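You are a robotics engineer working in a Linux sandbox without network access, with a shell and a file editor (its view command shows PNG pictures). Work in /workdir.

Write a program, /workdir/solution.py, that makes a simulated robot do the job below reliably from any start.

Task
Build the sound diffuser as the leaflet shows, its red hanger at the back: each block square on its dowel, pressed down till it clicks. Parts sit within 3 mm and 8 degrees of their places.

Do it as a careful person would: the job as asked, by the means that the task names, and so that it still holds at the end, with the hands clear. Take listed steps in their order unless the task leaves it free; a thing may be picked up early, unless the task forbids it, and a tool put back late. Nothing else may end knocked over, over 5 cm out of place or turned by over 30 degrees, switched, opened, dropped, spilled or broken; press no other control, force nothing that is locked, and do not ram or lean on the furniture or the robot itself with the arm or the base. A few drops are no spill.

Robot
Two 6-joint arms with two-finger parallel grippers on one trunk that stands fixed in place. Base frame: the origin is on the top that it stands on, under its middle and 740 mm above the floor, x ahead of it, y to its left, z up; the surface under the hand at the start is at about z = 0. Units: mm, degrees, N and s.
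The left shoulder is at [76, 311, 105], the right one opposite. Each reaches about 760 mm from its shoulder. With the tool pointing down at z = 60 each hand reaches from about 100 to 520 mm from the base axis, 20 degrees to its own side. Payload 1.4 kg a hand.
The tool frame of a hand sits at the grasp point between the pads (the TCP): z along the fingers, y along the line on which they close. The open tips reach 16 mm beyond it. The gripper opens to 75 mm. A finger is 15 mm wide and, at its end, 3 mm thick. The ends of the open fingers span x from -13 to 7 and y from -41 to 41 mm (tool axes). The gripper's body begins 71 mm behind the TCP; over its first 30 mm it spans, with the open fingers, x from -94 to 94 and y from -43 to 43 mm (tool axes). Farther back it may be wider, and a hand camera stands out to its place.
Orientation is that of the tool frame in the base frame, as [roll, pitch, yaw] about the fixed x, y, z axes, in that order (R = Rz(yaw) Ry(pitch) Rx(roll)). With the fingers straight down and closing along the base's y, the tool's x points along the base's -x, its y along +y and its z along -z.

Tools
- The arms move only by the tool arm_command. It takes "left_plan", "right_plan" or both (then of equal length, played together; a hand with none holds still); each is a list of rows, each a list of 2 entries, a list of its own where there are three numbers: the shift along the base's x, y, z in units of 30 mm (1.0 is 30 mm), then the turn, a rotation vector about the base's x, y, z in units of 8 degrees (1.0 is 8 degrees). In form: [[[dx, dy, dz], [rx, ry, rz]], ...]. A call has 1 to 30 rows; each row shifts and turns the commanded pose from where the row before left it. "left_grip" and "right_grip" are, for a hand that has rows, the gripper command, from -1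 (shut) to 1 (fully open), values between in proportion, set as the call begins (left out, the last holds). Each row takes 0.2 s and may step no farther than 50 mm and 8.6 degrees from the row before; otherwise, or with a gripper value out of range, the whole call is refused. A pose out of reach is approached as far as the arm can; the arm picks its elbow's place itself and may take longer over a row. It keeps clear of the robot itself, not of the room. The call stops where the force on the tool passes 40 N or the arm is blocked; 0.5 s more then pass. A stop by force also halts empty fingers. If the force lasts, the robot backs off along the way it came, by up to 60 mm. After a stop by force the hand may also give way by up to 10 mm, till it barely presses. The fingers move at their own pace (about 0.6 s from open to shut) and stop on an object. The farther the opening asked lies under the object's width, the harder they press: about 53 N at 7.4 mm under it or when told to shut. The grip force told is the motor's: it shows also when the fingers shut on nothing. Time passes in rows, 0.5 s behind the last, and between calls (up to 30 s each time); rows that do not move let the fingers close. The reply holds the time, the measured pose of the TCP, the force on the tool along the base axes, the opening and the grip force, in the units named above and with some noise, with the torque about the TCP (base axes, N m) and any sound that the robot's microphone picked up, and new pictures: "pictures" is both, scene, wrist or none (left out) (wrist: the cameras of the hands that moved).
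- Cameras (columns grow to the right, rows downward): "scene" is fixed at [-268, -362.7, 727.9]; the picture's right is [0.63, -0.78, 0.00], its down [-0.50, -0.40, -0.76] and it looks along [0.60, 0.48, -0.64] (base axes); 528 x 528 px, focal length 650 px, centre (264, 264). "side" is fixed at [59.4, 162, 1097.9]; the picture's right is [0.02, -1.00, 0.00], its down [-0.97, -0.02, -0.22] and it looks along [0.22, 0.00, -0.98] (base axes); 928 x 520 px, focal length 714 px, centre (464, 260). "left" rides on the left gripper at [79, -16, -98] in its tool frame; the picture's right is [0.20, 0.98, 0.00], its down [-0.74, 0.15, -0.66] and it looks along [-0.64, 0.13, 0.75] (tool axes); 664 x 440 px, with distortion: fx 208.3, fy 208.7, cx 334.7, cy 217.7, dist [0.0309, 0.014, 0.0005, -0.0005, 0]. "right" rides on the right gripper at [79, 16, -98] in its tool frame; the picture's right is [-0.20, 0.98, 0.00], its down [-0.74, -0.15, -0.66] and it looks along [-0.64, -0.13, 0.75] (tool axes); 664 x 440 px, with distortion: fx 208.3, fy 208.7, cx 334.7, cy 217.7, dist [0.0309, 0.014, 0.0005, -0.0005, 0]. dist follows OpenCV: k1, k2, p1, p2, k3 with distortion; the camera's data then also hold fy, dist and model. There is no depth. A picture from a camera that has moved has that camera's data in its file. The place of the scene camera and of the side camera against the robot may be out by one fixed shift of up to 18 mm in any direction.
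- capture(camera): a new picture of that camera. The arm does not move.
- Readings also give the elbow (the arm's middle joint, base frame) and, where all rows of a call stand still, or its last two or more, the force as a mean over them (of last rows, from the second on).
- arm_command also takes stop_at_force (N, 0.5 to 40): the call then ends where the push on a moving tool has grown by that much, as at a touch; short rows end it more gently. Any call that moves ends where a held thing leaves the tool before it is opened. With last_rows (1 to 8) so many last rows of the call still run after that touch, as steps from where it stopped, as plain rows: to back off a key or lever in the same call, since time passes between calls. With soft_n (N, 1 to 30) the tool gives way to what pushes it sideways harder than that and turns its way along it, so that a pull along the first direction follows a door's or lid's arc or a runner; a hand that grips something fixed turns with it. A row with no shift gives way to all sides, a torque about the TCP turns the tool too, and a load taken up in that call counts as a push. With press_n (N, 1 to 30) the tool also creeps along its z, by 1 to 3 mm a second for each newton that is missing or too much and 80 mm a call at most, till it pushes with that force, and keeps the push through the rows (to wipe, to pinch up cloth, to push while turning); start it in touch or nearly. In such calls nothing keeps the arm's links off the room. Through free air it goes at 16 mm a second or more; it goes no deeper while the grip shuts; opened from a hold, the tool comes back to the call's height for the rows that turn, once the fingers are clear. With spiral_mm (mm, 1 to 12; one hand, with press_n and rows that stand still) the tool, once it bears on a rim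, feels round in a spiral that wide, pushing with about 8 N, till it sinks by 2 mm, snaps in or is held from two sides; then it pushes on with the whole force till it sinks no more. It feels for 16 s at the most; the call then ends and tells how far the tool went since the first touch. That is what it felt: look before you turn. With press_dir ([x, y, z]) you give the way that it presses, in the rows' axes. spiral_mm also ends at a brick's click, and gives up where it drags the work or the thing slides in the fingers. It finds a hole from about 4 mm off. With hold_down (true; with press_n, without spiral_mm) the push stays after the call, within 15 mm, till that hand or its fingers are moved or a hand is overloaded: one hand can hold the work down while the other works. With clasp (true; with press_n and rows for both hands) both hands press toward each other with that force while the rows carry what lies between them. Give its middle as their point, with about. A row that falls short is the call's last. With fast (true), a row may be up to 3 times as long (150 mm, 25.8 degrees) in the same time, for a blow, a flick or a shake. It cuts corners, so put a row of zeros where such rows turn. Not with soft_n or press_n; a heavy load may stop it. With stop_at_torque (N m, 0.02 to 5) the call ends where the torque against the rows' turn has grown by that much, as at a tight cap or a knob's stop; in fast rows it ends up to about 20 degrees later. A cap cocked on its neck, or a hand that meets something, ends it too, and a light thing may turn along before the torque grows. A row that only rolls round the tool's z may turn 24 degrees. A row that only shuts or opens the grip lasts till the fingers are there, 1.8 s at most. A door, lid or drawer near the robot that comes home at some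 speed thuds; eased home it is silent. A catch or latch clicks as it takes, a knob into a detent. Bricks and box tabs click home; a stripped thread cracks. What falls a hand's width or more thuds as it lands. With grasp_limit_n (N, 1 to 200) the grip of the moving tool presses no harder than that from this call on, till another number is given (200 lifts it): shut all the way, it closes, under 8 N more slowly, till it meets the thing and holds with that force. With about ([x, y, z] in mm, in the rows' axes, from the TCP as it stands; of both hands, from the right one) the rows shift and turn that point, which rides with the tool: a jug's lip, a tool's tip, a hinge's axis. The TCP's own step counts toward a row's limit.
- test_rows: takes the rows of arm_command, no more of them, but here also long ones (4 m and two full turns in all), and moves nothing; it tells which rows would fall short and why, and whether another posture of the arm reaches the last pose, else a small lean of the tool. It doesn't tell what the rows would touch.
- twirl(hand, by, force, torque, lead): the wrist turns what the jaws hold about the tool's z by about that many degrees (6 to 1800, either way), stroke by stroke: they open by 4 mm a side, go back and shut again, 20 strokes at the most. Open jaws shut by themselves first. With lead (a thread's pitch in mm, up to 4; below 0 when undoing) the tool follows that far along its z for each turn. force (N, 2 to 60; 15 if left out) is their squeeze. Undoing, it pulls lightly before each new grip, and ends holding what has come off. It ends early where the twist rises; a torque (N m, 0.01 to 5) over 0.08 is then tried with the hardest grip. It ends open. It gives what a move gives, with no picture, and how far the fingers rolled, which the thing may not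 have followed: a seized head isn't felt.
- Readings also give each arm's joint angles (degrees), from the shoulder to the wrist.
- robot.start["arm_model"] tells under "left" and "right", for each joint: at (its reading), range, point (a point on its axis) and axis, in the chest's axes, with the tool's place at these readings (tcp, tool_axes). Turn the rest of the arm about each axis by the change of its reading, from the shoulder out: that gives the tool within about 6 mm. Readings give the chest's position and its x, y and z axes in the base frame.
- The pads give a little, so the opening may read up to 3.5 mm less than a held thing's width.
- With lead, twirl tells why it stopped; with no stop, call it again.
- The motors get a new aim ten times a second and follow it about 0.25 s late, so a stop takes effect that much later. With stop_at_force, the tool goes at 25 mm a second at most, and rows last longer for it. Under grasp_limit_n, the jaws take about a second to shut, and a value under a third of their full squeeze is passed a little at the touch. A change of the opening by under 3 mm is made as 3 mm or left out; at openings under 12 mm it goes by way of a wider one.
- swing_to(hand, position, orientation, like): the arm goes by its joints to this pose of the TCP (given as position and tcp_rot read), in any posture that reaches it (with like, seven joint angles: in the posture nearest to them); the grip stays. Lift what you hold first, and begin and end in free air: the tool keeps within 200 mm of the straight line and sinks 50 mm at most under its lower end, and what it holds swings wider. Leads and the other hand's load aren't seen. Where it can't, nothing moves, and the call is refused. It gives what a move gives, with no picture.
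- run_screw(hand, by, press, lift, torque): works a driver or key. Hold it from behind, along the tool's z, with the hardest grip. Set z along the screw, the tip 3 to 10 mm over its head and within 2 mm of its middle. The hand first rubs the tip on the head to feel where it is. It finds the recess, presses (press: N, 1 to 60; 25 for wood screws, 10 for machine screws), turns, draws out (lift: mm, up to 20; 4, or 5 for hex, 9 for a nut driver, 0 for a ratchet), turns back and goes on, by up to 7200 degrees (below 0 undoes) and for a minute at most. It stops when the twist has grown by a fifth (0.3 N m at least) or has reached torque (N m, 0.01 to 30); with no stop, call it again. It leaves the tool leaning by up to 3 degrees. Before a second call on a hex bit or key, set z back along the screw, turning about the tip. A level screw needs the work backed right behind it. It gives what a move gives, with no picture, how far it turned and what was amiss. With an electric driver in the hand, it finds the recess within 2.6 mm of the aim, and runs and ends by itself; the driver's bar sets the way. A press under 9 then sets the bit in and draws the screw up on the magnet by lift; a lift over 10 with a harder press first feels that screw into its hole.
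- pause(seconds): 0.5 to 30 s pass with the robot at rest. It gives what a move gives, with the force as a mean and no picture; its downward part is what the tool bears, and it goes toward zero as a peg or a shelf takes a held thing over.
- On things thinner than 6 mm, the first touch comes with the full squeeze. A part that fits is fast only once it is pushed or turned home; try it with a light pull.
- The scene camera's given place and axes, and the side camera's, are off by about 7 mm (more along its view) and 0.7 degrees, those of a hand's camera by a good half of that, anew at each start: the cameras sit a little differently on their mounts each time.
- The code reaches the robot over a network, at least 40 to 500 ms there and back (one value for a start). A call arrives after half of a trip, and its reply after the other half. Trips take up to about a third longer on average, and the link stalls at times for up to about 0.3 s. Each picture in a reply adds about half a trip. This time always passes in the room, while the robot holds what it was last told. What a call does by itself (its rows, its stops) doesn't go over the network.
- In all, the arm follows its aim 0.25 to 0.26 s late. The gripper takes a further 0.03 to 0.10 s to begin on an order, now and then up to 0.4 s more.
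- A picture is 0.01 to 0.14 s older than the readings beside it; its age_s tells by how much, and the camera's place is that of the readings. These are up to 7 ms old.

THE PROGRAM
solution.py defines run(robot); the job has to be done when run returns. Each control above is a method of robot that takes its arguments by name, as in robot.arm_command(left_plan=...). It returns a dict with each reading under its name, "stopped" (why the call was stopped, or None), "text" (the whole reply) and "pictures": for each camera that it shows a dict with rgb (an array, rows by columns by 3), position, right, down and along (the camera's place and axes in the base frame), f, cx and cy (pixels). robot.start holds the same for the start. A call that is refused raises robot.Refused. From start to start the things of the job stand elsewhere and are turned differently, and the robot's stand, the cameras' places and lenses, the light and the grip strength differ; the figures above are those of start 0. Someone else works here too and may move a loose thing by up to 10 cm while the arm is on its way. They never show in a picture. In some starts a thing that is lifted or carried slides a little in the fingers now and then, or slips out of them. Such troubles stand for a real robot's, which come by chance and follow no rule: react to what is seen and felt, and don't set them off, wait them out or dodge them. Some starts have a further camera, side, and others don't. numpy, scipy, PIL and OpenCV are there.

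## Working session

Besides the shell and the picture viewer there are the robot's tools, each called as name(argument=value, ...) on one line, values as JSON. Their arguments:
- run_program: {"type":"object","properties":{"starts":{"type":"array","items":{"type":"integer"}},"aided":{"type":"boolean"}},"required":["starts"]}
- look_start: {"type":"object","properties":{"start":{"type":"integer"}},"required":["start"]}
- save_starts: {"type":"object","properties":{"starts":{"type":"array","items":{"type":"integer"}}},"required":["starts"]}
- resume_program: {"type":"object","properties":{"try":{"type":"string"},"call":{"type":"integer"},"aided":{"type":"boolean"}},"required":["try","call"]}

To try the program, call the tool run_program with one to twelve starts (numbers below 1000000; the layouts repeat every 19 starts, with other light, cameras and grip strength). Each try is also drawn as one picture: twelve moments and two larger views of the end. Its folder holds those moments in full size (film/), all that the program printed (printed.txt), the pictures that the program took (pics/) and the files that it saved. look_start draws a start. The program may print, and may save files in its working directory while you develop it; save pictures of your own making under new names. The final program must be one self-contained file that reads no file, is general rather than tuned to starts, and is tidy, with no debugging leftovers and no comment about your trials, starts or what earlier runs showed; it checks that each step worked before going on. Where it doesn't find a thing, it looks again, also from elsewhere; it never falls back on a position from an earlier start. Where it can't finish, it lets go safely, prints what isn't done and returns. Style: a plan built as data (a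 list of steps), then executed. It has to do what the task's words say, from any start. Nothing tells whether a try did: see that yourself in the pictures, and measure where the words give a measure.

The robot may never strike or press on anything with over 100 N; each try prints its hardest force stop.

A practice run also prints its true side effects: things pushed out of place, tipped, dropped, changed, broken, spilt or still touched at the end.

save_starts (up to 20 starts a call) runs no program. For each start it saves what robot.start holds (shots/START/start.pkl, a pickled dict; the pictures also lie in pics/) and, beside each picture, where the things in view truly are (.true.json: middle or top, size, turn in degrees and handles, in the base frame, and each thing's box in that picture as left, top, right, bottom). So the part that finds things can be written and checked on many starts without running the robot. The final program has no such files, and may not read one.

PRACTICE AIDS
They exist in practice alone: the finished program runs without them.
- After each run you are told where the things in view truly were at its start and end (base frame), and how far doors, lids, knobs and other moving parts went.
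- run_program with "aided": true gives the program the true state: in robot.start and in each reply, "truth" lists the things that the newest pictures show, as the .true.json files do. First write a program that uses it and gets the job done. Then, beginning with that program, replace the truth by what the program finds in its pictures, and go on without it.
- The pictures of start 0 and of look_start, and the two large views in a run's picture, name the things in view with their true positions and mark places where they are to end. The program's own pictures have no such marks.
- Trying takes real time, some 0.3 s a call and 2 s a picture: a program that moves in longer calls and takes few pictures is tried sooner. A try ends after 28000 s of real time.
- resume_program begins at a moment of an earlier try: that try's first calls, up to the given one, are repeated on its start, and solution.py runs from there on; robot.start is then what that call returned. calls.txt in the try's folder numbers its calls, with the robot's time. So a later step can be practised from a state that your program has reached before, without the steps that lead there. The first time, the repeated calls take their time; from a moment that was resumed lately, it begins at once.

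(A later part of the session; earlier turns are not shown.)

```bash
cd /workdir; cat src/4_blocks.py src/5_arm.py
```

```text
# ------------------------------------------------------------------------------ finding the blocks

TRAY_TOP = 6.0


class Search:
    """Rates poses of a block by how well its outline fits what no known block accounts for."""

    def __init__(self, world, views, colour):
        self.views, self.colour, self.maps = views, colour, []
        for view in views:
            world.place_view(view)
            known = np.zeros(view.clear.shape, np.uint8)
            for block in world.blocks:
                pose = world.block_pose(block, view)
                if block.colour == colour and pose is not None:
                    corners = apply(inv(view.pose) @ pose, CORNERS * (block_half(colour) + 2))
                    if corners[:, 2].min() > 10:
                        fill(known, view.pixels(corners))
            own = view.shows[colour]
            ground = view.shows["table"] + view.shows["paper"] + view.shows["wood"] * (0.3 if colour == "cream" else 1)
            self.maps.append(np.dstack([own * (1 - known), own, ground, view.clear]))

    def weight(self, view, points):
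        return np.exp(-(norm(points - view.pose[:3, 3]) / 430) ** 4)

    def rate(self, poses, depth):
        edges = block_edges(self.colour, 4 * depth + 2).astype(np.float32)
        first, second = edges[:, 3:6], edges[:, 6:9]
        total, seen = np.zeros(len(poses)), np.zeros(len(poses))
        for view, maps in zip(self.views, self.maps):
            weight = self.weight(view, poses[:, :3, 3])
            eye = apply(inv(poses), view.pose[None, :3, 3])[:, 0]
            outline = (eye @ first.T > (edges[:, :3] * first).sum(1)) != (eye @ second.T > (edges[:, :3] * second).sum(1))
            outline &= (weight > 0.05)[:, None]
            if not outline.any():
                continue
            to_camera = (inv(view.pose) @ poses).astype(np.float32)
            maps = cv2.GaussianBlur(maps, (0, 0), depth * 0.3)
            inner, outer = (sample(maps, view.pixels(apply(to_camera, edges[:, :3] + s * depth * (first + second))[outline]))
                            for s in (-1, 1))
            clear, rows = inner[:, 3] * outer[:, 3], np.nonzero(outline)[0]
            weight = weight * 2 / len(edges)
            total += weight * np.bincount(rows, clear * (inner[:, 0] * (1 - outer[:, 1]) - inner[:, 2]), len(poses))
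            seen += weight * np.bincount(rows, clear, len(poses))
        return total / (seen + 0.15) - 0.15 * (self.colour == "cream") * (abs(poses[:, 2, 2]) < 0.7)

    def guesses(self, room):
        """Standing and lying poses wherever the views agree on the colour, the leaflet's drawings aside."""
        grid = np.stack(np.meshgrid(*(np.arange(low, high, 6.0) for low, high in WORK_AREA.T), [0.0]), -1)[:, :, 0]
        allowed = sample(room.to_leaflet, cells(grid)) > 8
        poses = [np.zeros((0, 4, 4))]
        for height, turns in ((HEIGHT[self.colour], spin(2, np.arange(0, 90, 15))),
                              (WIDTH, spin(2, np.arange(0, 180, 12)) @ spin(1, 90))):
            points = grid + Z * (height + TRAY_TOP) / 2
            shown = sum(sample(maps, view.project(points)) * (self.weight(view, points) * view.sees(points))[..., None]
                        for view, maps in zip(self.views, self.maps))
            share = cv2.blur(shown[..., 0] / (shown[..., 0] + shown[..., 2] + 0.1), (3, 3))
            poses.append(rigid(points[allowed & (share > 0.55)][:, None], turns).reshape(-1, 4, 4))
        poses = np.concatenate(poses)
        return poses[np.argsort(-self.rate(poses, 5.0))] if len(poses) else poses

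    def refine(self, pose, doubt, rng):
        centre, mean, shape = pose[:3, 3], np.zeros(6), np.diag(np.square(doubt))
        for depth in (5.0, 4.0, 3.5, 3.0, 3.0):
            draws = rng.multivariate_normal(mean, shape, 120)
            best = draws[np.argsort(-self.rate(about(draws, centre) @ pose, depth))[:15]]
            mean, shape = best.mean(0), 0.3 * shape + 0.7 * np.cov(best.T)
        return about(mean, centre) @ pose


def overlap(pose, colour, others):
    """Which of the other blocks' poses reach well into this block."""
    inside = np.array([[0, 0, z] for z in np.linspace(-1, 1, 5)]) * (block_half(colour)[2] - 15)
    return box_distance(apply(others, inside), pose, block_half(colour)).min(1) < 9


def support(views, pose, colour):
    """The height of what a block rests on, the table or a tray, and the doubt of it."""
    around = apply(pose, CORNERS * (block_half(colour) + 4)) * (1, 1, 0)
    table, wood = (sum(sample(v.shows[m], v.project(around)) * v.sees(around) * (norm(around - v.pose[:3, 3]) < 450)
                       for v in views) for m in ("table", "wood"))
    if (table > 2 * wood).all():
        return 0.0, 0.4
    if (wood > 2 * table).all():
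        return TRAY_TOP, 0.7
    return TRAY_TOP / 2, 3.0


def rivals(pose, colour):
    """The pose, and for a block that is nearly a cube the other ways of resting that look much like it."""
    turns = rigid(R=[np.eye(3), spin(0, 90), spin(1, 90)])
    return pose @ turns[:3 if abs(HEIGHT[colour] - WIDTH) <= 10 else 1]


def detect_blocks(room, views):
    """Gives rough poses to missing blocks that the views show; returns those blocks."""
    world, found = room.world, []
    for colour in HEIGHT:
        missing = [b for b in world.missing() if b.colour == colour]
        guesses = Search(world, views, colour).guesses(room) if missing else ()
        for block in missing:
            if not len(guesses):
                break
            search = Search(world, views, colour)
            best = guesses[:600][search.rate(guesses[:600], 5.0).argmax()]
            poses = np.array([search.refine(pose, [4, 4, 2, 0.01, 0.01, 8], world.rng) for pose in rivals(best, colour)])
            scores = search.rate(poses, 3.0)
            if scores.max() < 0.3:
                break
            pose = poses[scores.argmax()]
            level, doubt = support(views, pose, colour)
            pose[2, 3] = abs(pose[2, :3]) @ block_half(colour) + level
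            world.reset(block, pose @ rigid(R=spin(0, 180 * (pose[2, 2] < -0.5))), [5, 5, doubt, doubt, doubt, 6])
            block.sure = 0.0
            found.append(block)
            guesses = guesses[~overlap(pose, colour, guesses)]
    return found


# ---------------------------------------------------------------------------------- moving an arm

BAND = np.array([0.3, 0.9, 0.75, 0.55, 0.72, 0.55])  # how far friction lets each joint trail its aim
STIFFNESS = np.radians([80e3, 80e3, 80e3, 10e3, 10e3, 10e3])  # of the joints, N mm a degree
STILL = [[0, 0, 0], [0, 0, 0]]


class Trouble(Exception):
    """A step didn't work."""


def straight(A, B, count=12):
    """Poses on the straight way from A to B."""
    return about(np.linspace(0, 1, count + 1)[:, None] * gap(A, B), A[:3, 3]) @ A


def raised(T, height):
    return rigid(Z * height) @ T


def within(q, margin):
    return np.clip(q, LIMITS[:, 0] + margin, LIMITS[:, 1] - margin)


def densify(stops, step=1.5):
    """Joint angles at small steps through the given ones."""
    return np.vstack([stops[:1]] + [np.linspace(a, b, 2 + int(abs(b - a).max() / step))[1:]
                                    for a, b in zip(stops, stops[1:])])


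class Arm:
    """One arm. It takes and tells true poses, and keeps count of the aim that its rows have set."""

    def __init__(self, robot, world, hand):
        self.robot, self.world, self.hand = robot, world, hand
        self.note(robot.start)
        self.aim, self.doubt, self.band = self.q.copy(), np.full(6, 0.2), BAND.copy()
        self.white = self.stop = None
        self.parked = self.clicked = False

    def note(self, reply):
        angles = Rotation.from_euler("xyz", reply[self.hand + "_tcp_rot"], degrees=True)
        self.q = ik(self.hand, rigid(reply[self.hand + "_position"], angles.as_matrix()))
        self.width = reply[self.hand + "_gripper_width"]
        self.reply = reply

    @property
    def joints(self):
        return self.q + self.world.offset(self.hand)

    @property
    def pose(self):
        return self.world.tool(self.hand, self.q)

    def command(self, aims=(), rest=2, width=None):
        """Sends rows through these aims; False if the call was stopped."""
        aims = np.vstack([self.aim] + [within(aim, 0.4) for aim in aims])
        poses, rows = fk(self.hand, aims), []
        for step in map(gap, poses, poses[1:]):
            parts = 1 + int(max(norm(step[:3]) / 48, norm(step[3:]) / 8.3))
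            rows += [[(step[:3] / 30 / parts).tolist(), (step[3:] / 8 / parts).tolist()]] * parts
        rows += [STILL] * rest
        grip = {} if width is None else {self.hand + "_grip": float(np.clip(2 * width / OPEN - 1, -1, 1))}
        for start in range(0, len(rows), 30):
            self.note(self.robot.arm_command(**{self.hand + "_plan": rows[start:start + 30]}, **grip))
            self.clicked |= "snap" in str(self.reply.get("heard"))
            self.stop = self.reply["stopped"] or ("out of reach" if "out of reach" in self.reply["text"] else None)
            if self.stop:
                self.aim, self.doubt = self.q.copy(), np.ones(6)
                return False
        self.aim = aims[-1]
        return True

    def learn(self, way):
        """After a free move that each joint ended this way (-1, 0, 1): learns its sag and its friction."""
        miss = (self.aim - self.q - way * self.band) * abs(way)
        self.doubt += 0.002 + (miss / 5) ** 2
        gain = abs(way) * self.doubt / (self.doubt + 0.04)
        self.aim, self.doubt = self.aim - gain * miss, (1 - gain) * self.doubt
        self.band = np.clip(self.band + 0.06 * way * np.clip(miss, -0.5, 0.5), 0.5 * BAND, 1.8 * BAND)

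    def follow(self, stops, speed=36.0, rest=3, width=None, free=True):
        """Goes through true joint angles, at speed mm a row, each aim leading by its joint's friction."""
        stops = np.array(stops) - self.world.offset(self.hand)
        if slack(stops).min() < -9:
            raise Trouble("a pose is out of reach")
        path = densify(np.vstack([self.q, within(stops, 1.0)]))
        poses = fk(self.hand, path)
        steps = gap(poses[:-1], poses[1:])
        length = np.r_[0, np.cumsum(np.maximum(norm(steps[:, :3]) / speed, norm(steps[:, 3:]) / 6.0))]
        t = np.linspace(0, 1, int(1.2 * length[-1]) + 2)[1:]
        marks = (t - 0.2 * np.sin(2 * np.pi * t) / (2 * np.pi)) * length[-1]
        at, lead, run, aims = self.q, self.aim - self.q, np.zeros(6), []
        for q in np.transpose([np.interp(marks, length, joint) for joint in path.T]):
            step = np.where(abs(q - at) > 0.12, q - at, 0)
            run = np.where(run * step < 0, step, run + step)
            at, lead = at + step, np.where(step, np.sign(step) * self.band, lead)
            aims.append(at + lead)
        done = self.command(aims, rest, width)
        if done and free:
            self.learn(np.sign(run) * (abs(run) > 0.3))
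        return done

    def nudge(self, steps, free=True):
        """Turns some joints a little and leaves the others' aims as they are."""
        way = np.sign(steps)
        done = self.command([np.where(way, self.q + steps + way * self.band, self.aim)], rest=3)
        if done and free:
            self.learn(way)
        return done

    def thread(self, point, target):
        """Lowers a point of the tool through a target just below it. Joints start with a jerk, so swing
        and wrist line it up first and the shoulder alone takes it through."""
        for remaining in range(7, -1, -1):
            here = apply(self.pose, point)
            moves = joint_twists(self.hand, self.joints, here)[:3, [0, 1, 3]]
            swing, drop, wrist = np.linalg.solve(moves / norm(moves.T), target - here)
            steps = np.array([swing, min(drop - 4.5, 0), wrist])
            if abs(steps).max() > 9:
                return True
            steps *= (abs(steps) > (0.65, 2.2, 0.8)) * (remaining > 0)
            through = not steps[[0, 2]].any()
            if through:
                steps[1] = drop + 5
            done = self.nudge(np.eye(6)[:, [0, 1, 3]] @ (steps / norm(moves.T)), free=not through)
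            if through or not done:
                break
        return done

    def glide(self, goal, speed=20.0, **options):
        """Goes straight to a true pose."""
        return self.follow(ik(self.hand, straight(self.pose, goal))[1:], speed, **options)

    def settle(self, goal, point=0 * Z, tries=2):
        """Goes to a true pose and makes up for what friction leaves over, as judged at a point of the tool."""
        done = self.glide(goal)
        for _ in range(tries):
            error = gap(self.pose @ rigid(point), goal @ rigid(point))
            if not done or (norm(error[:2]) < 1.5 and abs(error[2]) < 2 and norm(error[3:]) < 1):
                break
            done = self.follow([ik(self.hand, goal)])
        return done

    def press(self, force, point):
        """Leans straight down with about that force at a point of the tool."""
        twists = joint_twists(self.hand, self.joints, apply(self.pose, point))
        torques = -force * np.degrees(twists[2])
        return self.command([self.q + torques / STIFFNESS + self.band * np.clip(torques / 1500, -1, 1)], rest=3)

    def relax(self):
        self.command([self.q])

    def grip(self, width):
        self.command(width=width, rest=4)
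        self.doubt += 0.02

    def look(self):
        picture = self.robot.capture(camera=self.hand)["pictures"][self.hand]
        view = View(picture, self.hand, self.q, self.width, self.white)
        self.white = view.white
        self.world.place_view(view)
        return view
```

```bash
cd /workdir; cat src/6_room.py src/7_plan.py
```

```text
# ----------------------------------------------------------------------------- keeping clear

CELL = 4.0
MAP_CORNER = np.array([0.0, -560.0])
POSTS = ((0, 0, 80), (60, 300, 60), (60, -300, 105))  # the camera's pole, the left arm's foot, the other arm: x, y, radius
FLAT_THINGS = 9.0  # the height of trays and boards
FAR = 40.0  # distances count up to this
BODY = np.array(  # the hand behind its fingers, as balls in the tool's frame: x, y, z, radius
    [(x, y, -78, 10) for x in (-87, -65, -43, -20, 3) for y in (-38, -13, 13, 38)]
    + [(-44, 0, z, 32) for z in (-105, -135, -165)] + [(-44, 0, z, 38) for z in (-205, -245)]
    + [(x, 0, -114, 12) for x in (0, 25, 50)], float)


def balls(points, radius=0.0):
    return np.c_[points.reshape(-1, 3), np.full(points.size // 3, radius)]


def hand_balls(hand, width):
    return np.vstack([balls(finger_points(width)), BODY, (88, -16 * SIDE[hand], -108, 21)])


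def load_balls(block):
    steps = np.stack(np.meshgrid(*[(-1, 0, 1)] * 3), -1).reshape(-1, 3)
    return balls(apply(block.pose, steps * block_half(block.colour)))


def distance_map(blocked):
    return cv2.distanceTransform((~blocked).astype(np.uint8), cv2.DIST_L2, 5) * CELL - CELL / 2


def cells(points):
    return (points[..., :2] - MAP_CORNER) / CELL


class Room:
    """A map of the bare table and of the leaflet, and how near things come to what stands there."""

    def __init__(self, world):
        self.world = world
        self.grid = np.stack(np.meshgrid(np.arange(0, 720, CELL), np.arange(-560, 880, CELL), [0.0]), -1)[:, :, 0]
        self.table, self.paper = np.zeros((2,) + self.grid.shape[:2], np.float32)
        self.to_leaflet = np.full_like(self.table, 999)
        self.bare = np.zeros_like(self.table)
        self.failures = []  # hands and tool poses that have led to trouble

    def learn(self, view):
        pixels = view.project(self.grid)
        table, paper, cream, wood = (sample(view.shows[m], pixels) for m in ("table", "paper", "cream", "wood"))
        weight = 0.6 * sample(view.clear, pixels) * np.exp(-(norm(self.grid - view.pose[:3, 3]) / 520) ** 4)
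        ground = table + paper + cream + wood
        self.table += weight * (table - ground * self.table)
        self.paper += weight * (paper - ground * self.paper)
        self.bare = (cv2.medianBlur(self.table, 3) > np.maximum(0.3, self.paper)).astype(np.float32)
        sheet = (self.paper > np.maximum(0.2, self.table)) & (self.grid[..., 0] > 420)
        sheet = cv2.morphologyEx(sheet.astype(np.uint8), cv2.MORPH_OPEN, np.ones((3, 3)))
        count, labels, stats, _ = cv2.connectedComponentsWithStats(sheet)
        if count > 1:
            hull = np.zeros_like(sheet)
            fill(hull, np.argwhere(labels == 1 + stats[1:, cv2.CC_STAT_AREA].argmax())[:, ::-1])
            self.to_leaflet = distance_map(hull > 0)

    def obstacles(self, skip=None):
        world = self.world
        boxes = [(b.pose, block_half(b.colour)) for b in world.loose() if b is not skip]
        for thing in world.lost():  # may be anywhere near where it was
            blocks, reach = (world.seated().values(), 240) if thing is world.panel else ([thing], 110)
            boxes.append((rigid(thing.last), np.array([reach, reach, FLOOR + max([WIDTH] + [HEIGHT[b.colour] for b in blocks])])))
        if world.panel.pose is not None and skip is not world.panel:
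            pose = world.panel.pose
            boxes += world.panel_boxes(pose)[1:] + [(pose, np.r_[PANEL_HALF, RIM_TOP])]
            boxes += [(pose @ rigid(slot_place(slot)), np.array([DOWEL_RADIUS, DOWEL_RADIUS, DOWEL_TOP]))
                      for slot in SLOTS if slot not in world.seated()]
        return boxes

    def clearance(self, hand, poses, shape, skip=None, walls=0.0):
        """For each pose, how far the balls of a shape keep from everything; walls count that much farther."""
        if len(poses) > 4000:
            return np.concatenate([self.clearance(hand, part, shape, skip, walls) for part in np.array_split(poses, 2)])
        points = apply(poses.astype(np.float32), shape[:, :3].astype(np.float32)).reshape(-1, 3)
        (x, y, z), radii = points.T.copy(), np.tile(shape[:, 3].astype(np.float32), len(poses))
        leaflet = FAR * 3 - sample(FAR * 3 - self.to_leaflet, cells(points - 0.2 * np.outer(z, X)))
        wall = np.minimum.reduce([leaflet] + [np.hypot(x - px, y - py * SIDE[hand]) - radius for px, py, radius in POSTS])
        nearest = np.minimum(wall + walls, z - FLAT_THINGS * (sample(self.bare, cells(points)) < 0.99))
        for pose, half in self.obstacles(skip):
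            reach = abs(pose[:3, :3]) @ half + FAR
            near = np.nonzero((abs(y - pose[1, 3]) - radii < reach[1]) & (z - radii < pose[2, 3] + reach[2]))[0]
            near = near[abs(x[near] - pose[0, 3]) - radii[near] < reach[0]]
            nearest[near] = np.minimum(nearest[near], box_distance(points[near], pose, half))
        return np.minimum((nearest - radii).reshape(len(poses), len(shape)).min(1), FAR)

    def setbacks(self, hand, tools):
        """How often tool poses much like these have led to trouble."""
        return sum((norm(tools[:, :3, 3] - T[:3, 3]) < 35) & ((tools[:, :3, :3] * T[:3, :3]).sum((1, 2)) > 2.85)
                   for failed, T in self.failures if failed == hand)

    def elbow_room(self, skip=None):
        """A map of the distance to the nearest place that isn't bare table, were the thing skip away."""
        taken, own = (self.bare < 0.5).astype(np.uint8), np.zeros(self.bare.shape, np.uint8)
        panel = self.world.panel
        outline = np.vstack([CORNERS * np.r_[PANEL_HALF, 0], HANGER.mean(0) + CORNERS * (HANGER[1] - HANGER[0]) / 2])
        if skip is panel:
            fill(own, cells(apply(panel.pose, outline)))
            taken[cv2.dilate(own, np.ones((7, 7))) > 0] = 0
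        else:
            fill(taken, cells(apply(panel.pose, outline)))
        for block in self.world.loose():
            fill(taken, cells(apply(block.pose, CORNERS * block_half(block.colour))))
        return distance_map(taken > 0)


# -------------------------------------------------------------------------------------- planning

RELEASE = 52.0  # the opening that just frees a block
REGRASP = 8.0  # the cost of one more move, against those of tight room and stretched joints
QUARTERS = rigid(R=spin(2, (0, 90, 180, 270)))


@lru_cache(None)
def grasps(colour):
    """Tool poses in a block's frame, and what each costs."""
    half = block_half(colour)
    heights = sorted({end * max(half[2] - depth, 0) for depth in (9, 14, 20, 32) for end in (1, -1)})
    tilt, z = (a.ravel() for a in np.meshgrid(np.arange(-180, 180, 5), heights))
    x = -4 * np.sin(np.radians(tilt)) * (abs(wrap(tilt, 180)) > 42)
    holds = tool_pose(np.c_[x, 0 * x, z], 0, tilt) @ rigid(-PAD)
    free = (box_distance(apply(holds, BODY[:, :3]), np.eye(4), half) - BODY[:, 3]).min(1) > 10
    return holds[free], np.interp(half[2] - abs(z[free]), (9, 14, 20), (1.5, 0.6, 0))


def tilt_of(holds):
    return np.degrees(np.arccos(np.clip(-holds[..., 2, 2], -1, 1)))


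def leeway(world, hand, tools):
    return slack(ik(hand, tools) - world.offset(hand))


def hold_costs(room, hand, block, places, holds, lift):
    """What it costs to have the hand on a block at each place in each hold, and the tool poses for that."""
    tools = (places[:, None] @ QUARTERS)[:, None] @ holds[:, None]
    flat, cost = tools.reshape(-1, 4, 4), np.full(tools.shape[:3], np.inf)
    index = np.nonzero((flat[:, 2, 2] < -0.3) & (abs(flat[:, 2, 1]) < 0.5))[0]
    spare = np.minimum(leeway(room.world, hand, flat[index]) - 3, leeway(room.world, hand, raised(flat[index], lift)) - 1.5)
    index, spare = index[spare > 0], spare[spare > 0]
    if len(index):
        clear = room.clearance(hand, flat[index], hand_balls(hand, RELEASE), block)
        cost.flat[index] = np.where(clear > 1.5, 14 * np.exp(-clear / 3.5) + 5 * np.exp(-spare / 5), np.inf)
        cost.flat[index] += 3 * room.setbacks(hand, flat[index])
    return cost.min(2), np.take_along_axis(tools, cost.argmin(2)[..., None, None, None], 2)[:, :, 0]


def free_spots(room, count=10):
    """Places on the bare table, well apart, where a block can be set down."""
    grid = room.grid[::3, ::3].reshape(-1, 3)
    space = sample(room.elbow_room(), cells(grid))
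    middle = room.world.panel.pose[:3, 3] * (0.5, 0.3, 0)
    roomy = (space > 56) & np.all([norm((grid - BASE[hand])[:, :2]) > 190 for hand in HANDS], 0)
    worth = np.where(roomy, np.minimum(space, 80) - 0.08 * norm(grid - middle), -np.inf)
    spots = []
    while len(spots) < count and np.isfinite(worth.max()):
        spots.append(grid[worth.argmax()])
        worth[norm(grid - spots[-1]) < 80] = -np.inf
    return spots


def gates(world, slot):
    """What a block passes on its way down to a slot: the tops of the blocks around and then the dowel's,
    each as the place over the slot where its foot has most room."""
    around = [(slot_place(other) - slot_place(slot), HEIGHT[b.colour]) for other, b in world.seated().items()
              if abs(np.subtract(other, slot)).max() == 1]
    shifts, result = np.array([(x, y, 0) for x in (-1.2, 0, 1.2) for y in (-1.2, 0, 1.2)]), []
    for level in sorted({height for _, height in around}, reverse=True):
        gaps = np.array([abs(place - shifts).max(1) - WIDTH for place, height in around if height >= level])
        result.append(shifts[np.argmin(np.exp(-gaps).sum(0) + 0.01 * norm(shifts))] + Z * level)
    return result + [Z * (DOWEL_TOP - FLOOR)]


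def entry_height(world, slot):
    return gates(world, slot)[0][2]


class Journey:
    """The cheapest way for a block to a free dowel of its colour, if need be by way of the table:
    to change hands, to stand it up or to take a better hold."""

    def __init__(self, room, block):
        self.room, self.world, self.block = room, room.world, block
        self.slots = [s for s in SLOTS if LEAFLET[s[0]][s[1]] == block.colour and s not in self.world.seated()]
        self.holds, self.hold_cost = grasps(block.colour)
        self.onward = {hand: self.seat_costs(hand, self.holds).min(0) for hand in HANDS}
        self.stages = self.remaining = None

    def seat_costs(self, hand, holds):
        """Slots on the right come first, as do the blocks that lie there."""
        tilt = tilt_of(holds) * np.sign(-holds[:, 2, 0])
        awkward = np.where((tilt > -12) & (tilt < 42), 0.003 * (tilt - 17) ** 2, np.inf)
        costs = []
        for slot in self.slots:
            seat = self.world.panel.pose @ self.world.seat(slot)
            cost, _ = hold_costs(self.room, hand, self.block, seat[None], holds, entry_height(self.world, slot) + 20)
            costs.append(cost[0] + awkward + 0.01 * (slot_place((0, 5)) - slot_place(slot))[0])
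        return np.array(costs)

    def stage(self):
        """Works out what remains to be done from each way of resting on a free spot."""
        height = HEIGHT[self.block.colour]
        rests = np.concatenate([rigid(Z * height / 2, spin(2, np.arange(0, 90, 22.5))),
                                rigid(Z * WIDTH / 2, spin(2, np.arange(0, 360, 22.5)) @ spin(1, 90))])
        self.stages = (rigid(np.reshape(free_spots(self.room), (-1, 1, 3))) @ rests).reshape(-1, 4, 4)
        costs = {hand: hold_costs(self.room, hand, self.block, self.stages, self.holds, 30)[0] for hand in HANDS}
        for _ in range(3):
            self.remaining = REGRASP + np.min([(costs[h] + self.hold_cost + self.onward[h]).min(1) for h in HANDS], 0)
            for hand in HANDS:
                by_table = np.min(costs[hand] + self.remaining[:, None], 0, initial=np.inf)
                self.onward[hand] = np.minimum(self.onward[hand], by_table)

    def pick(self, hands=HANDS):
        """The cost of the whole way, the hand that picks the block and its pose."""
        options = []
        for hand in hands:
            cost, tools = hold_costs(self.room, hand, self.block, self.block.pose[None], self.holds, 30)
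            total = cost[0] + self.hold_cost + self.onward[hand]
            options.append((total.min(), hand, tools[0, total.argmin()]))
        best = min(options, key=lambda option: option[0])
        if best[0] > REGRASP + 3 and self.stages is None:
            self.stage()
            return self.pick(hands)
        return best

    def destination(self):
        """For the block as it is held: a slot, or None for the table, and its pose there."""
        hand, hold = self.block.hand, inv(self.block.pose)[None]
        costs = self.seat_costs(hand, hold)[:, 0] + (np.inf if self.block.askew else 0)
        if costs.min() > REGRASP + 2:
            if self.stages is None:
                self.stage()
            by_table = hold_costs(self.room, hand, self.block, self.stages, hold, 30)[0][:, 0]
            costs = np.r_[costs, by_table + np.minimum(self.remaining, 99)]
        best = costs.argmin()
        if np.isinf(costs[best]):
            raise Trouble("the block can't be set down as it is held")
        if best >= len(self.slots):
            return None, self.stages[best - len(self.slots)]
        return self.slots[best], self.world.panel.pose @ self.world.seat(self.slots[best])


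def lifted(hand, q, level, back=0.0):
    """Joint angles with the tool raised to a level and drawn toward the arm's foot; the tool may lean more."""
    T = fk(hand, q)
    out = (T[:3, 3] - BASE[hand]) * (1, 1, 0)
    back = min(back, max(norm(out) - 230, 0))
    for more in (0, 20, 50, 100):
        angles = ik(hand, rigid(Z * max(level - T[2, 3], 0) - out / norm(out) * (back + more)) @ T)
        if np.isfinite(angles).all():
            return np.clip(angles, np.minimum(q, LIMITS[:, 0] + 4), np.maximum(q, LIMITS[:, 1] - 4))
    return q


def route(room, hand, start, goal, shape, margin):
    """Joint angles that lead up, across and down again, as low as leaves that margin."""
    def clearance(stops):
        return room.clearance(hand, fk(hand, densify(np.array(stops), 2.5)), shape, walls=15).min()

    ends = [(q, fk(hand, q)[2, 3], min(clearance([q]), margin) - 3) for q in (start, goal)]
    low, best = min(height for _, height, _ in ends), (-np.inf, None)
    for rise, back in sorted(itertools.product((0, 25, 50, 80, 115, 155, 200), (0, 60, -60, 130)), key=norm):
        level = low + rise
        legs = [[q] + [lifted(hand, q, z) for z in np.linspace(height, level, 4)[1:] if z > height] for q, height, _ in ends]
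        across = [lifted(hand, q, level, back) for q in (start, goal)]
        spare = min([clearance(leg) - need for leg, (_, _, need) in zip(legs, ends)]
                    + [clearance([legs[0][-1], *across, legs[1][-1]]) - margin])
        if spare > best[0] + 1:
            best = spare, legs[0][1:] + across + legs[1][::-1]
        if spare >= 0:
            break
    if best[0] < -margin:
        raise Trouble("there is no clear way")
    return best[1]


def panel_stroke(room):
    """The hand and the tool poses that turn the panel farthest toward its heading, held by its middle dowels."""
    world, pose = room.world, room.world.panel.pose
    angle = wrap(HEADING - heading(pose))
    angles = np.linspace(0, angle, 2 + int(abs(angle) / 5))
    outline = np.vstack([box_edges(np.r_[PANEL_HALF, 0], "wood", 20.0)[:, :3], CORNERS * np.r_[PANEL_HALF, 0],
                         HANGER.mean(0) + CORNERS * (HANGER[1] - HANGER[0]) / 2]) * (1, 1, 0)
    swept = apply(rigid(R=spin(2, heading(pose) + angles)), outline).reshape(-1, 3)
    centres = pose[:3, 3] + np.array([(x, y, 0) for x in range(-90, 91, 6) for y in range(-150, 151, 6)])
    space = sample(room.elbow_room(world.panel), cells(centres[:, None] + swept)).min(1)
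    centre = centres[np.argmax(np.minimum(space, 14) - 0.02 * norm(centres - pose[:3, 3]) - 0.03 * abs(centres[:, 0] - 295))]
    path = np.concatenate([straight(pose, rigid(centre, pose[:3, :3]), 8)[:-1], rigid(centre, spin(2, heading(pose) + angles))])
    options = []
    for hand, yaw, tilt in itertools.product(HANDS, (90, 270), (12, 4, 22)):
        tools = path @ tool_pose(Z * (FLOOR + 3.5), yaw, tilt) @ rigid((-3, 0, -16))
        spare = np.minimum(leeway(world, hand, tools), leeway(world, hand, raised(tools, 35))) - 3
        clear = room.clearance(hand, tools, hand_balls(hand, 66), world.panel) - 5
        count = np.argmin(np.r_[np.minimum(spare, clear) > 0, False])
        if count:
            options.append((count + 0.02 * min(spare[:count].min(), 10), hand, tools[:count]))
    if not options:
        raise Trouble("the panel is out of reach")
    return max(options, key=lambda option: option[0])[1:]


def viewpoints(hand, target, yaws, heights=np.arange(150, 221, 10)):
    """Tool poses whose camera has the target just ahead of the fingers, and how awkward each is."""
    yaw, tilt, roll, z = (a.ravel() for a in np.meshgrid(yaws, np.arange(-20, 41, 4), np.arange(-24, 25, 6), heights))
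    R = tool_pose(0 * Z, yaw, tilt, roll)[:, :3, :3]
    sight, eye = R @ (-0.34, 0, 0.94), R @ MOUNT[hand][:3, 3]
    tools = rigid(target + sight * ((z + eye[:, 2] - target[2]) / sight[:, 2])[:, None] - eye, R)
    q = ik(hand, tools)
    good = slack(q) > 5
    return tools[good], (abs(tilt) + 0.7 * abs(roll) - 0.25 * z)[good]
```

```bash
cd /workdir; cat src/8_builder.py
```

```text
# -------------------------------------------------------------------------------------- the job

SURVEY = {  # where each hand's camera looks first, and with what yaw
    "left": (((350, 570), 40), ((280, 470), 0), ((400, 450), 0), ((380, 440), -60), ((370, 380), 70),
             ((290, 260), 10), ((300, 170), -60), ((300, 110), -10)),
    "right": (((370, -320), -30), ((290, -200), 0), ((400, -160), 0), ((380, -180), -65), ((380, -100), 70),
              ((290, -50), 0), ((300, 60), 60), ((290, 100), 15)),
}
PUSHES = (11, 17, 23, 29, 34, 39, 44)  # N, tried in turn until a block clicks
FEELERS = ((0, 0), (0, 0), (2, 0), (0, 0), (-2, 0), (0, 2), (0, 0), (0, -2), (3, 0), (0, 0), (-3, 0))  # after each miss


def foot(block):
    """The mouth of a held block's hole, in the tool's frame."""
    return apply(block.pose, -Z * HEIGHT[block.colour] / 2)


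def squared(pose, axis):
    """The pose turned the least that lays one of its own axes along this one."""
    own = pose[:3, abs(axis @ pose[:3, :3]).argmax()]
    own = own * np.sign(own @ axis)
    return rigid(pose[:3, 3], turn(np.degrees(np.cross(own, axis))) @ pose[:3, :3])


class Builder:
    def __init__(self, robot):
        self.robot, self.world = robot, World()
        self.room = Room(self.world)
        self.arms = {hand: Arm(robot, self.world, hand) for hand in HANDS}
        self.attempt = None  # the hand and the tool pose that the present move is for

    # Moving

    def check(self, arm, done):
        if not done:
            raise Trouble(f"the {arm.hand} arm was stopped: {arm.stop}")

    def shape(self, hand, width=0):
        block, balls = self.world.held(hand), hand_balls(hand, max(width, self.arms[hand].width))
        return np.vstack([balls, load_balls(block)]) if block else balls

    def travel(self, arm, goal, width=None):
        """Takes an arm to these joint angles by a clear way."""
        margin = 33 if self.world.held(arm.hand) else 25
        stops = route(self.room, arm.hand, arm.joints, goal, self.shape(arm.hand, width or 0), margin)
        arm.parked = False
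        self.check(arm, arm.follow(stops, width=width))

    def hover(self, arm, tool, height, width=None):
        self.attempt = arm.hand, tool
        self.travel(arm, lifted(arm.hand, ik(arm.hand, tool), tool[2, 3] + height), width)

    def rise(self, arm, height):
        q, z = arm.joints, arm.pose[2, 3]
        self.check(arm, arm.follow([lifted(arm.hand, q, z + step) for step in np.linspace(0, height, 5)[1:]], 16, 1, free=False))

    def park(self, arm):
        if not arm.parked:
            side = SIDE[arm.hand]
            self.travel(arm, ik(arm.hand, tool_pose((250, 475 * side, 175), 35 * side, 10)))
            arm.parked = True

    def use(self, hand):
        """This hand's arm, with the other out of its way."""
        for other in self.arms.values():
            if other.hand != hand:
                self.park(other)
        return self.arms[hand]

    def opening(self, hand, tool, block):
        """As wide an opening as the things around a block allow."""
        widths = (64.0, 58.0, RELEASE)
        clear = [self.room.clearance(hand, tool[None], hand_balls(hand, width), block)[0] for width in widths]
        return next(width for width, c in zip(widths, clear) if c >= min(8, clear[-1] - 0.5))

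    # Looking

    def look(self, arm, sought=()):
        """Takes a picture and learns from it; things that have gone from their places count as lost."""
        world, view = self.world, arm.look()
        world.loosen(world.panel, [0.3, 0.3, 0, 0, 0, 0.1])
        for thing in world.observe(view, sought):
            if thing is world.panel:
                world.lose(thing, thing.pose[:3, 3])
            elif not thing.hand and (thing in sought or thing.alarms < 2) and world.colour_seen(view, thing) < 0.4:
                thing.alarms += 1
                world.lose(thing, thing.pose[:3, 3])
        self.room.learn(view)
        return view

    def look_closely(self, arm, sought=()):
        """A look on which the next move relies."""
        view = self.look(arm, sought)
        if self.world.lost():
            raise Trouble("something isn't where it was")
        return view

    def look_at(self, target, yaws, worth=None, heights=np.arange(150, 221, 10), hands=HANDS):
        """Looks at a point from the best clear place that a hand reaches; None if there is none."""
        options = []
        for hand in hands:
            tools, cost = viewpoints(hand, target, yaws, heights)
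            if len(tools):
                cost = cost + 25 * (self.arms[hand].parked + self.room.setbacks(hand, tools))
                cost -= worth(tools @ self.world.mount(hand)) if worth else 0
                order = np.argsort(cost)[:400]
                clear = self.room.clearance(hand, tools[order], self.shape(hand), walls=10) > 28
                options += [(cost[i], hand, tools[i]) for i in order[clear][:1]]
        if not options:
            return None
        _, hand, tool = min(options, key=lambda option: option[0])
        self.hover(self.use(hand), tool, 0)
        return self.look(self.arms[hand])

    def find(self, views):
        """Finds what is missing in these views."""
        world = self.world
        if world.panel.pose is None and not world.find_panel(views):
            return
        if detect_blocks(self.room, views):
            for view in sorted(views, key=lambda v: norm(v.pose[:2, 3] - world.panel.pose[:2, 3])):
                world.absorb(view, [world.panel] + [b for b in world.loose() if world.distance(view, b) < 450])
            for view, block in itertools.product(views, world.loose()):
                world.read_hole(view, block)

    def search(self, targets, yaws, batch):
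        """Looks at targets from several sides until nothing is missing."""
        views = []
        for i, (yaw, target) in enumerate(itertools.product(yaws, targets), 1):
            views += filter(None, [self.look_at(np.r_[target[:2], 10], yaw + np.array((-15, 0, 15)))])
            if views and i % batch == 0:
                self.find(views[-8:])
                if self.world.panel.pose is not None and not self.world.missing():
                    return

    def search_all(self):
        self.search([(x, y) for y in range(640, -400, -170) for x in (220, 400)], (25, -35), 7)

    def regain(self):
        """Finds again what has been lost, first near where it was."""
        for thing in self.world.lost():
            if thing.pose is None:
                self.search([thing.last], (0, -60, 60, -100, 100, 30), 2)
        if self.world.lost():
            self.search_all()
        if self.world.panel.pose is None:
            raise Trouble("the panel is nowhere to be seen")
        for thing in [self.world.panel] + self.world.blocks:
            thing.last = None

    def peek(self, block):
        """Looks at the ends of a lying block to learn where its hole is."""
        for yaws in (np.arange(-120, 121, 30), np.arange(-105, 106, 30)):
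            if block.pose is None or block.sure >= 2 or block.pose[2, 2] > 0.7:
                return
            boxes = self.room.obstacles(block)
            faces = end_faces(block.pose, block.colour)
            self.look_at(block.pose[:3, 3], yaws,
                         lambda eyes: 30 * np.max([hole_size(eyes[:, :3, 3], face, boxes) for face in faces], 0),
                         np.arange(60, 181, 30))

    # Handling a block

    def pick(self, block, hand, tool):
        """Picks a block up; False if a closer look has changed the plan."""
        world, arm = self.world, self.use(hand)
        hold = inv(block.pose) @ tool
        self.hover(arm, tool, 50, self.opening(hand, tool, block))
        world.loosen(block, [1, 1, 0, 0, 0, 1])
        count, share = world.agreement(self.look_closely(arm, [block]), block)
        if count >= 10 and share < (0.45 if block.colour == "cream" else 0.65) and block.alarms < 2:
            block.alarms += 1
            world.lose(block, block.pose[:3, 3])
            raise Trouble(f"the {block.colour} block doesn't rest as it seemed to")
        change, tool = gap(tool, block.pose @ hold), block.pose @ hold
        if (norm(change) > 12 or leeway(world, hand, tool) < 1.5
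                or self.room.clearance(hand, tool[None], hand_balls(hand, RELEASE), block)[0] < 0):
            return False
        self.check(arm, arm.settle(raised(tool, 30), PAD, 1) and arm.glide(tool, 12, free=False))
        if arm.pose[2, 3] - tool[2, 3] > 7:
            world.lose(block, block.pose[:3, 3])
            raise Trouble("the fingers met something on their way down")
        self.check(arm, arm.settle(tool, PAD, 1))
        arm.grip(0)
        if abs(arm.width - WIDTH + 1) > 3:
            arm.grip(max(arm.width + 10, RELEASE))
            world.lose(block, block.pose[:3, 3])
            raise Trouble(f"the fingers didn't close on the {block.colour} block")
        held = squared(inv(arm.pose) @ block.pose, Y)
        held[1, 3] = 0
        world.reset(block, held, [0.8, 0.3, 0.8, 0.3, 0.4, 0.3])
        block.hand, block.askew, block.alarms = hand, False, 0
        self.rise(arm, 30)
        return True

    def tool_for(self, block, place, lift):
        """The best pose of the tool that has the block, as it is held, at this place."""
        cost, tools = hold_costs(self.room, block.hand, block, place[None], inv(block.pose)[None], lift)
        if np.isinf(cost[0, 0]):
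            raise Trouble("the block's place is out of reach as it is held")
        return tools[0, 0]

    def release(self, arm, block):
        arm.relax()
        arm.grip(self.opening(arm.hand, arm.pose, block))
        block.hand = None

    def put_down(self, block, place):
        """Sets a block on the table; False if a closer look has changed the plan."""
        world, arm = self.world, self.use(block.hand)
        self.hover(arm, self.tool_for(block, place, 30), 40)
        before = block.pose
        self.look_closely(arm)
        if norm(gap(before, block.pose)) > 12:
            return False
        tool = min(place @ QUARTERS @ inv(block.pose), key=lambda T: norm(gap(T, arm.pose)))
        rough = 7 * block.askew
        self.check(arm, arm.settle(raised(tool, 14 + rough), PAD, 1) and arm.glide(raised(tool, -4 - rough), 6, free=False))
        if arm.pose[2, 3] - tool[2, 3] > 14:
            raise Trouble("something is in the way on the table")
        pose = squared(arm.pose @ block.pose, Z)
        pose[2, 3] = place[2, 3]
        self.release(arm, block)
        world.reset(block, pose, [2.5 + rough, 2.5 + rough, 0.4, 0.3, 0.3, 3])
        self.rise(arm, 45)
        return True

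    def over_seat(self, block, slot, height):
        """The tool's pose with the block, as it is held, this far over its seat."""
        tools = raised(self.world.panel.pose @ self.world.seat(slot) @ QUARTERS @ inv(block.pose), height)
        return min(tools, key=lambda T: norm(gap(T, self.arms[block.hand].pose)))

    def off_seat(self, block, slot):
        """Where the held block's foot is from its seat, in the panel's axes."""
        pose = inv(self.world.panel.pose) @ self.arms[block.hand].pose
        return apply(pose, foot(block)) - slot_place(slot) - Z * FLOOR

    def still_fits(self, block, slot, entry):
        """Whether the block can go to its seat from here."""
        arm, tools = self.arms[block.hand], np.array([self.over_seat(block, slot, h) for h in (0, entry + 12)])
        return (not block.askew and norm(gap(tools[1], arm.pose)) < 40 and leeway(self.world, arm.hand, tools).min() > 1
                and self.room.clearance(arm.hand, tools[:1], hand_balls(arm.hand, RELEASE))[0] > 0)

    def insert(self, block, slot):
        """Sets a block on its dowel and pushes it home; False if that has to be tried anew."""
        world, arm = self.world, self.use(block.hand)
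        entry = entry_height(world, slot)
        self.hover(arm, self.tool_for(block, world.panel.pose @ world.seat(slot), entry + 20), entry + 28)
        self.look_closely(arm)
        while self.still_fits(block, slot, entry):
            self.check(arm, arm.settle(self.over_seat(block, slot, entry + 10), foot(block), 1))
            self.look_closely(arm)
            if not self.still_fits(block, slot, entry):
                break
            if self.lower(arm, block, slot):
                self.push(arm, foot(block), PUSHES[:5])
                if not arm.clicked and arm.width < WIDTH - 5:
                    raise Trouble("the block has left the fingers")
                self.release(arm, block)
                block.slot, block.pose, block.home = slot, None, arm.clicked
                world.loosen(world.panel, [1, 1, 0, 0, 0, 0.4])
                self.rise(arm, 45)
                return True
            block.misses += 1
            block.askew = block.misses % 3 == 0
            arm.relax()
            self.rise(arm, max(entry + 12 - self.off_seat(block, slot)[2], 5))
        self.rise(arm, 20)
        return False

    def lower(self, arm, block, slot):
        """Lowers the block past its neighbours onto the dowel; False if it comes to rest on an edge."""
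        def sink(place):
            self.check(arm, arm.glide(rigid(panel[:3, :3] @ place) @ self.over_seat(block, slot, 0), 7, free=False))
            off = self.off_seat(block, slot) - place
            return arm.clicked or (norm(off[:2]) < 6 and off[2] < 6)

        panel, arm.clicked = self.world.panel.pose, False
        hand_axes = squared(inv(panel) @ arm.pose, Z)[:3, :2]
        aside = hand_axes @ FEELERS[block.misses % len(FEELERS)] * (1, 1, 0)
        for gate in gates(self.world, slot) + aside:
            if not sink(gate + 4.5 * Z):
                return False
            if self.off_seat(block, slot)[2] > gate[2] - 3:
                self.check(arm, arm.thread(foot(block), apply(panel, slot_place(slot) + Z * FLOOR + gate)))
            if self.off_seat(block, slot)[2] > gate[2] - 3 and not sink(gate - 9 * Z):
                return False
        return sink(-2 * Z)

    def push(self, arm, point, forces):
        """Pushes down ever harder, until there is a click or nothing bears against the push."""
        level = apply(arm.pose, point)[2]
        for force in forces:
            if arm.clicked or not arm.press(force, point) or apply(arm.pose, point)[2] < level - 12:
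                break

    def press_home(self, block):
        """Presses a block that sits on its dowel with the shut fingertips, until it clicks."""
        world, tip = self.world, np.array([3.0, 0, 16])
        holds = tool_pose(Z * HEIGHT[block.colour] / 2, 0, np.array([10, 20, 30])) @ rigid(-tip)

        def best(hand):
            cost, tools = hold_costs(self.room, hand, None, (world.panel.pose @ world.seat(block.slot))[None],
                                     raised(holds, 6), 30)
            return cost.min(), hand, raised(tools[0, cost.argmin()], -6)

        cost, hand, tool = min(map(best, HANDS), key=lambda option: option[0])
        if np.isinf(cost):
            raise Trouble("a block that hasn't clicked is out of reach")
        arm, on_panel = self.use(hand), inv(world.panel.pose) @ tool
        self.hover(arm, tool, 45, 0)
        self.look_closely(arm)
        tool, arm.clicked = world.panel.pose @ on_panel, False
        self.check(arm, arm.settle(raised(tool, 18), tip) and arm.glide(raised(tool, -3), 6, free=False))
        seated = abs(arm.pose[2, 3] - tool[2, 3]) < 7
        if seated:
            self.push(arm, tip, PUSHES)
            seated = arm.clicked or arm.pose[2, 3] > tool[2, 3] - 9
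        arm.relax()
        block.home = seated
        if not seated:
            world.lose(block, tool[:3, 3])
            raise Trouble(f"the {block.colour} block isn't on its dowel")
        if not arm.clicked:
            print(f"The {block.colour} block at {block.slot} took the full push without a click.")
        self.rise(arm, 40)

    def recover(self):
        """After trouble: notes what has left the fingers and lifts the hands clear."""
        self.room.failures += filter(None, [self.attempt])
        self.attempt = None
        for arm in self.arms.values():
            if not arm.parked:
                arm.relax()
                block = self.world.held(arm.hand)
                if block and arm.width < WIDTH - 8:
                    self.world.lose(block, (arm.pose @ block.pose)[:3, 3])
                if self.room.clearance(arm.hand, arm.pose[None], self.shape(arm.hand), walls=999)[0] < 25:
                    arm.follow([lifted(arm.hand, arm.joints, arm.pose[2, 3] + step) for step in (15, 30, 50, 70)], 16, free=False)

    # The steps of the plan; each tells whether it is done

    def survey(self):
        world, views = self.world, {hand: [] for hand in HANDS}
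        for arm in self.arms.values():
            arm.glide(tool_pose(arm.pose[:3, 3] + 45 * Z, 0, 8), width=OPEN)
        for hand, arm in self.arms.items():
            for target, yaw in SURVEY[hand]:
                tools, cost = viewpoints(hand, np.r_[target, 0], [yaw])
                arm.follow([ik(hand, tools[cost.argmin()])])
                views[hand].append(arm.look())
            world.learn_mount(views[hand])
            if world.panel.pose is not None or world.find_panel(views[hand]):
                world.calibrate(views[hand])
                for view in views[hand]:
                    world.place_view(view)
                    self.room.learn(view)
            self.park(arm)
        self.find(views["left"] + views["right"])
        if world.panel.pose is None or world.missing():
            self.search_all()
        return world.panel.pose is not None

    def turn_panel(self):
        world, panel = self.world, self.world.panel
        if abs(wrap(heading(panel.pose) - HEADING)) < 3:
            return True
        hand, tools = panel_stroke(self.room)
        arm = self.use(hand)
        self.hover(arm, tools[0], 50, 66)
        self.look_closely(arm)
        same, closer = panel_stroke(self.room)
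        if same != hand or norm(gap(tools[0], closer[0])) > 25:
            return False
        self.check(arm, arm.settle(raised(closer[0], 22), PAD, 1) and arm.settle(closer[0], PAD))
        arm.grip(0)
        hold, gripped = inv(arm.pose) @ panel.pose, abs(arm.width - PITCH - 2 * DOWEL_RADIUS) < 3
        if gripped:
            try:
                self.check(arm, arm.glide(raised(closer[0], 12), 6, free=False)
                           and arm.follow(ik(hand, raised(closer, 12)), 14, free=False) and arm.glide(closer[-1], 5, free=False))
            finally:
                moved = arm.pose @ hold
                world.reset(panel, rigid(moved[:3, 3] * (1, 1, 0) + Z * panel.pose[2, 3], spin(2, heading(moved))),
                            [4, 4, 0.2, 0.05, 0.05, 5])
                arm.grip(66)
        else:
            arm.grip(66)
        self.rise(arm, 110)
        self.look_closely(arm, [panel])
        return False

    def set_blocks(self, colour):
        world = self.world
        blocks = [b for b in world.blocks if b.colour == colour]
        for block in blocks:
            if block.slot is not None and not block.home:
                self.press_home(block)
        for block in blocks:
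            if block.hand:
                self.bring(Journey(self.room, block))
                return False
        if all(block.slot is not None for block in blocks):
            return True
        for block in sorted((b for b in world.loose() if b.colour == colour), key=lambda b: b.pose[1, 3]):
            self.peek(block)
            if self.world.lost():
                return False
            journey = Journey(self.room, block)
            cost, hand, tool = journey.pick()
            if np.isfinite(cost):
                if self.pick(block, hand, tool):
                    self.bring(journey)
                return False
        if any(block.colour == colour for block in world.missing()):
            self.search_all()
        raise Trouble(f"no {colour} block can be picked up")

    def bring(self, journey):
        slot, place = journey.destination()
        if slot is None:
            self.put_down(journey.block, place)
        else:
            self.insert(journey.block, slot)

    def inspect(self):
        world = self.world
        for yaw in (-30, 30):
            view = self.look_at(world.panel.pose[:3, 3] + 40 * Z, [yaw - 15, yaw, yaw + 15], heights=np.arange(170, 251, 10))
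            if self.world.lost():
                return False
            for block in world.seated().values() if view else ():
                if world.colour_seen(view, block) < 0.3:
                    print(f"The {block.colour} block doesn't show at {block.slot}.")
        return True

    def finish(self):
        """Sets down what the hands still hold and takes them clear."""
        for arm in self.arms.values():
            block = self.world.held(arm.hand)
            if block:
                block.askew = True
                self.bring(Journey(self.room, block))
                return False
            self.park(arm)
        return True

    def carry_out(self, step, *args, patience=48):
        """Works at a step until it is done; False if troubles keep it from getting on."""
        progress, effort, troubled = len(self.world.seated()), 0, False
        while effort < patience:
            try:
                if troubled:
                    troubled = False
                    self.recover()
                if self.world.lost() and step is not Builder.finish:
                    self.regain()
                if step(self, *args):
                    return True
                effort += 1
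            except (Trouble, self.robot.Refused, ValueError, TypeError, np.linalg.LinAlgError) as trouble:
                print(f"{step.__name__}: {trouble}")
                effort, troubled = effort + 4, True
            if len(self.world.seated()) > progress:
                progress, effort = len(self.world.seated()), 0
        return False


PLAN = (
    ("finding the panel and the blocks", Builder.survey),
    ("turning the hanger to the back", Builder.turn_panel),
    *((f"setting the {colour} blocks", Builder.set_blocks, colour) for colour in ("cream", "orange", "blue", "brown")),
    ("looking the work over", Builder.inspect),
)


def run(robot):
    builder = Builder(robot)
    for number, (_, step, *args) in enumerate(PLAN):
        if not builder.carry_out(step, *args):
            print("Not done:", "; ".join(name for name, *_ in PLAN[number:]))
            break
    else:
        print("The diffuser is built.")
    builder.carry_out(Builder.finish)
```

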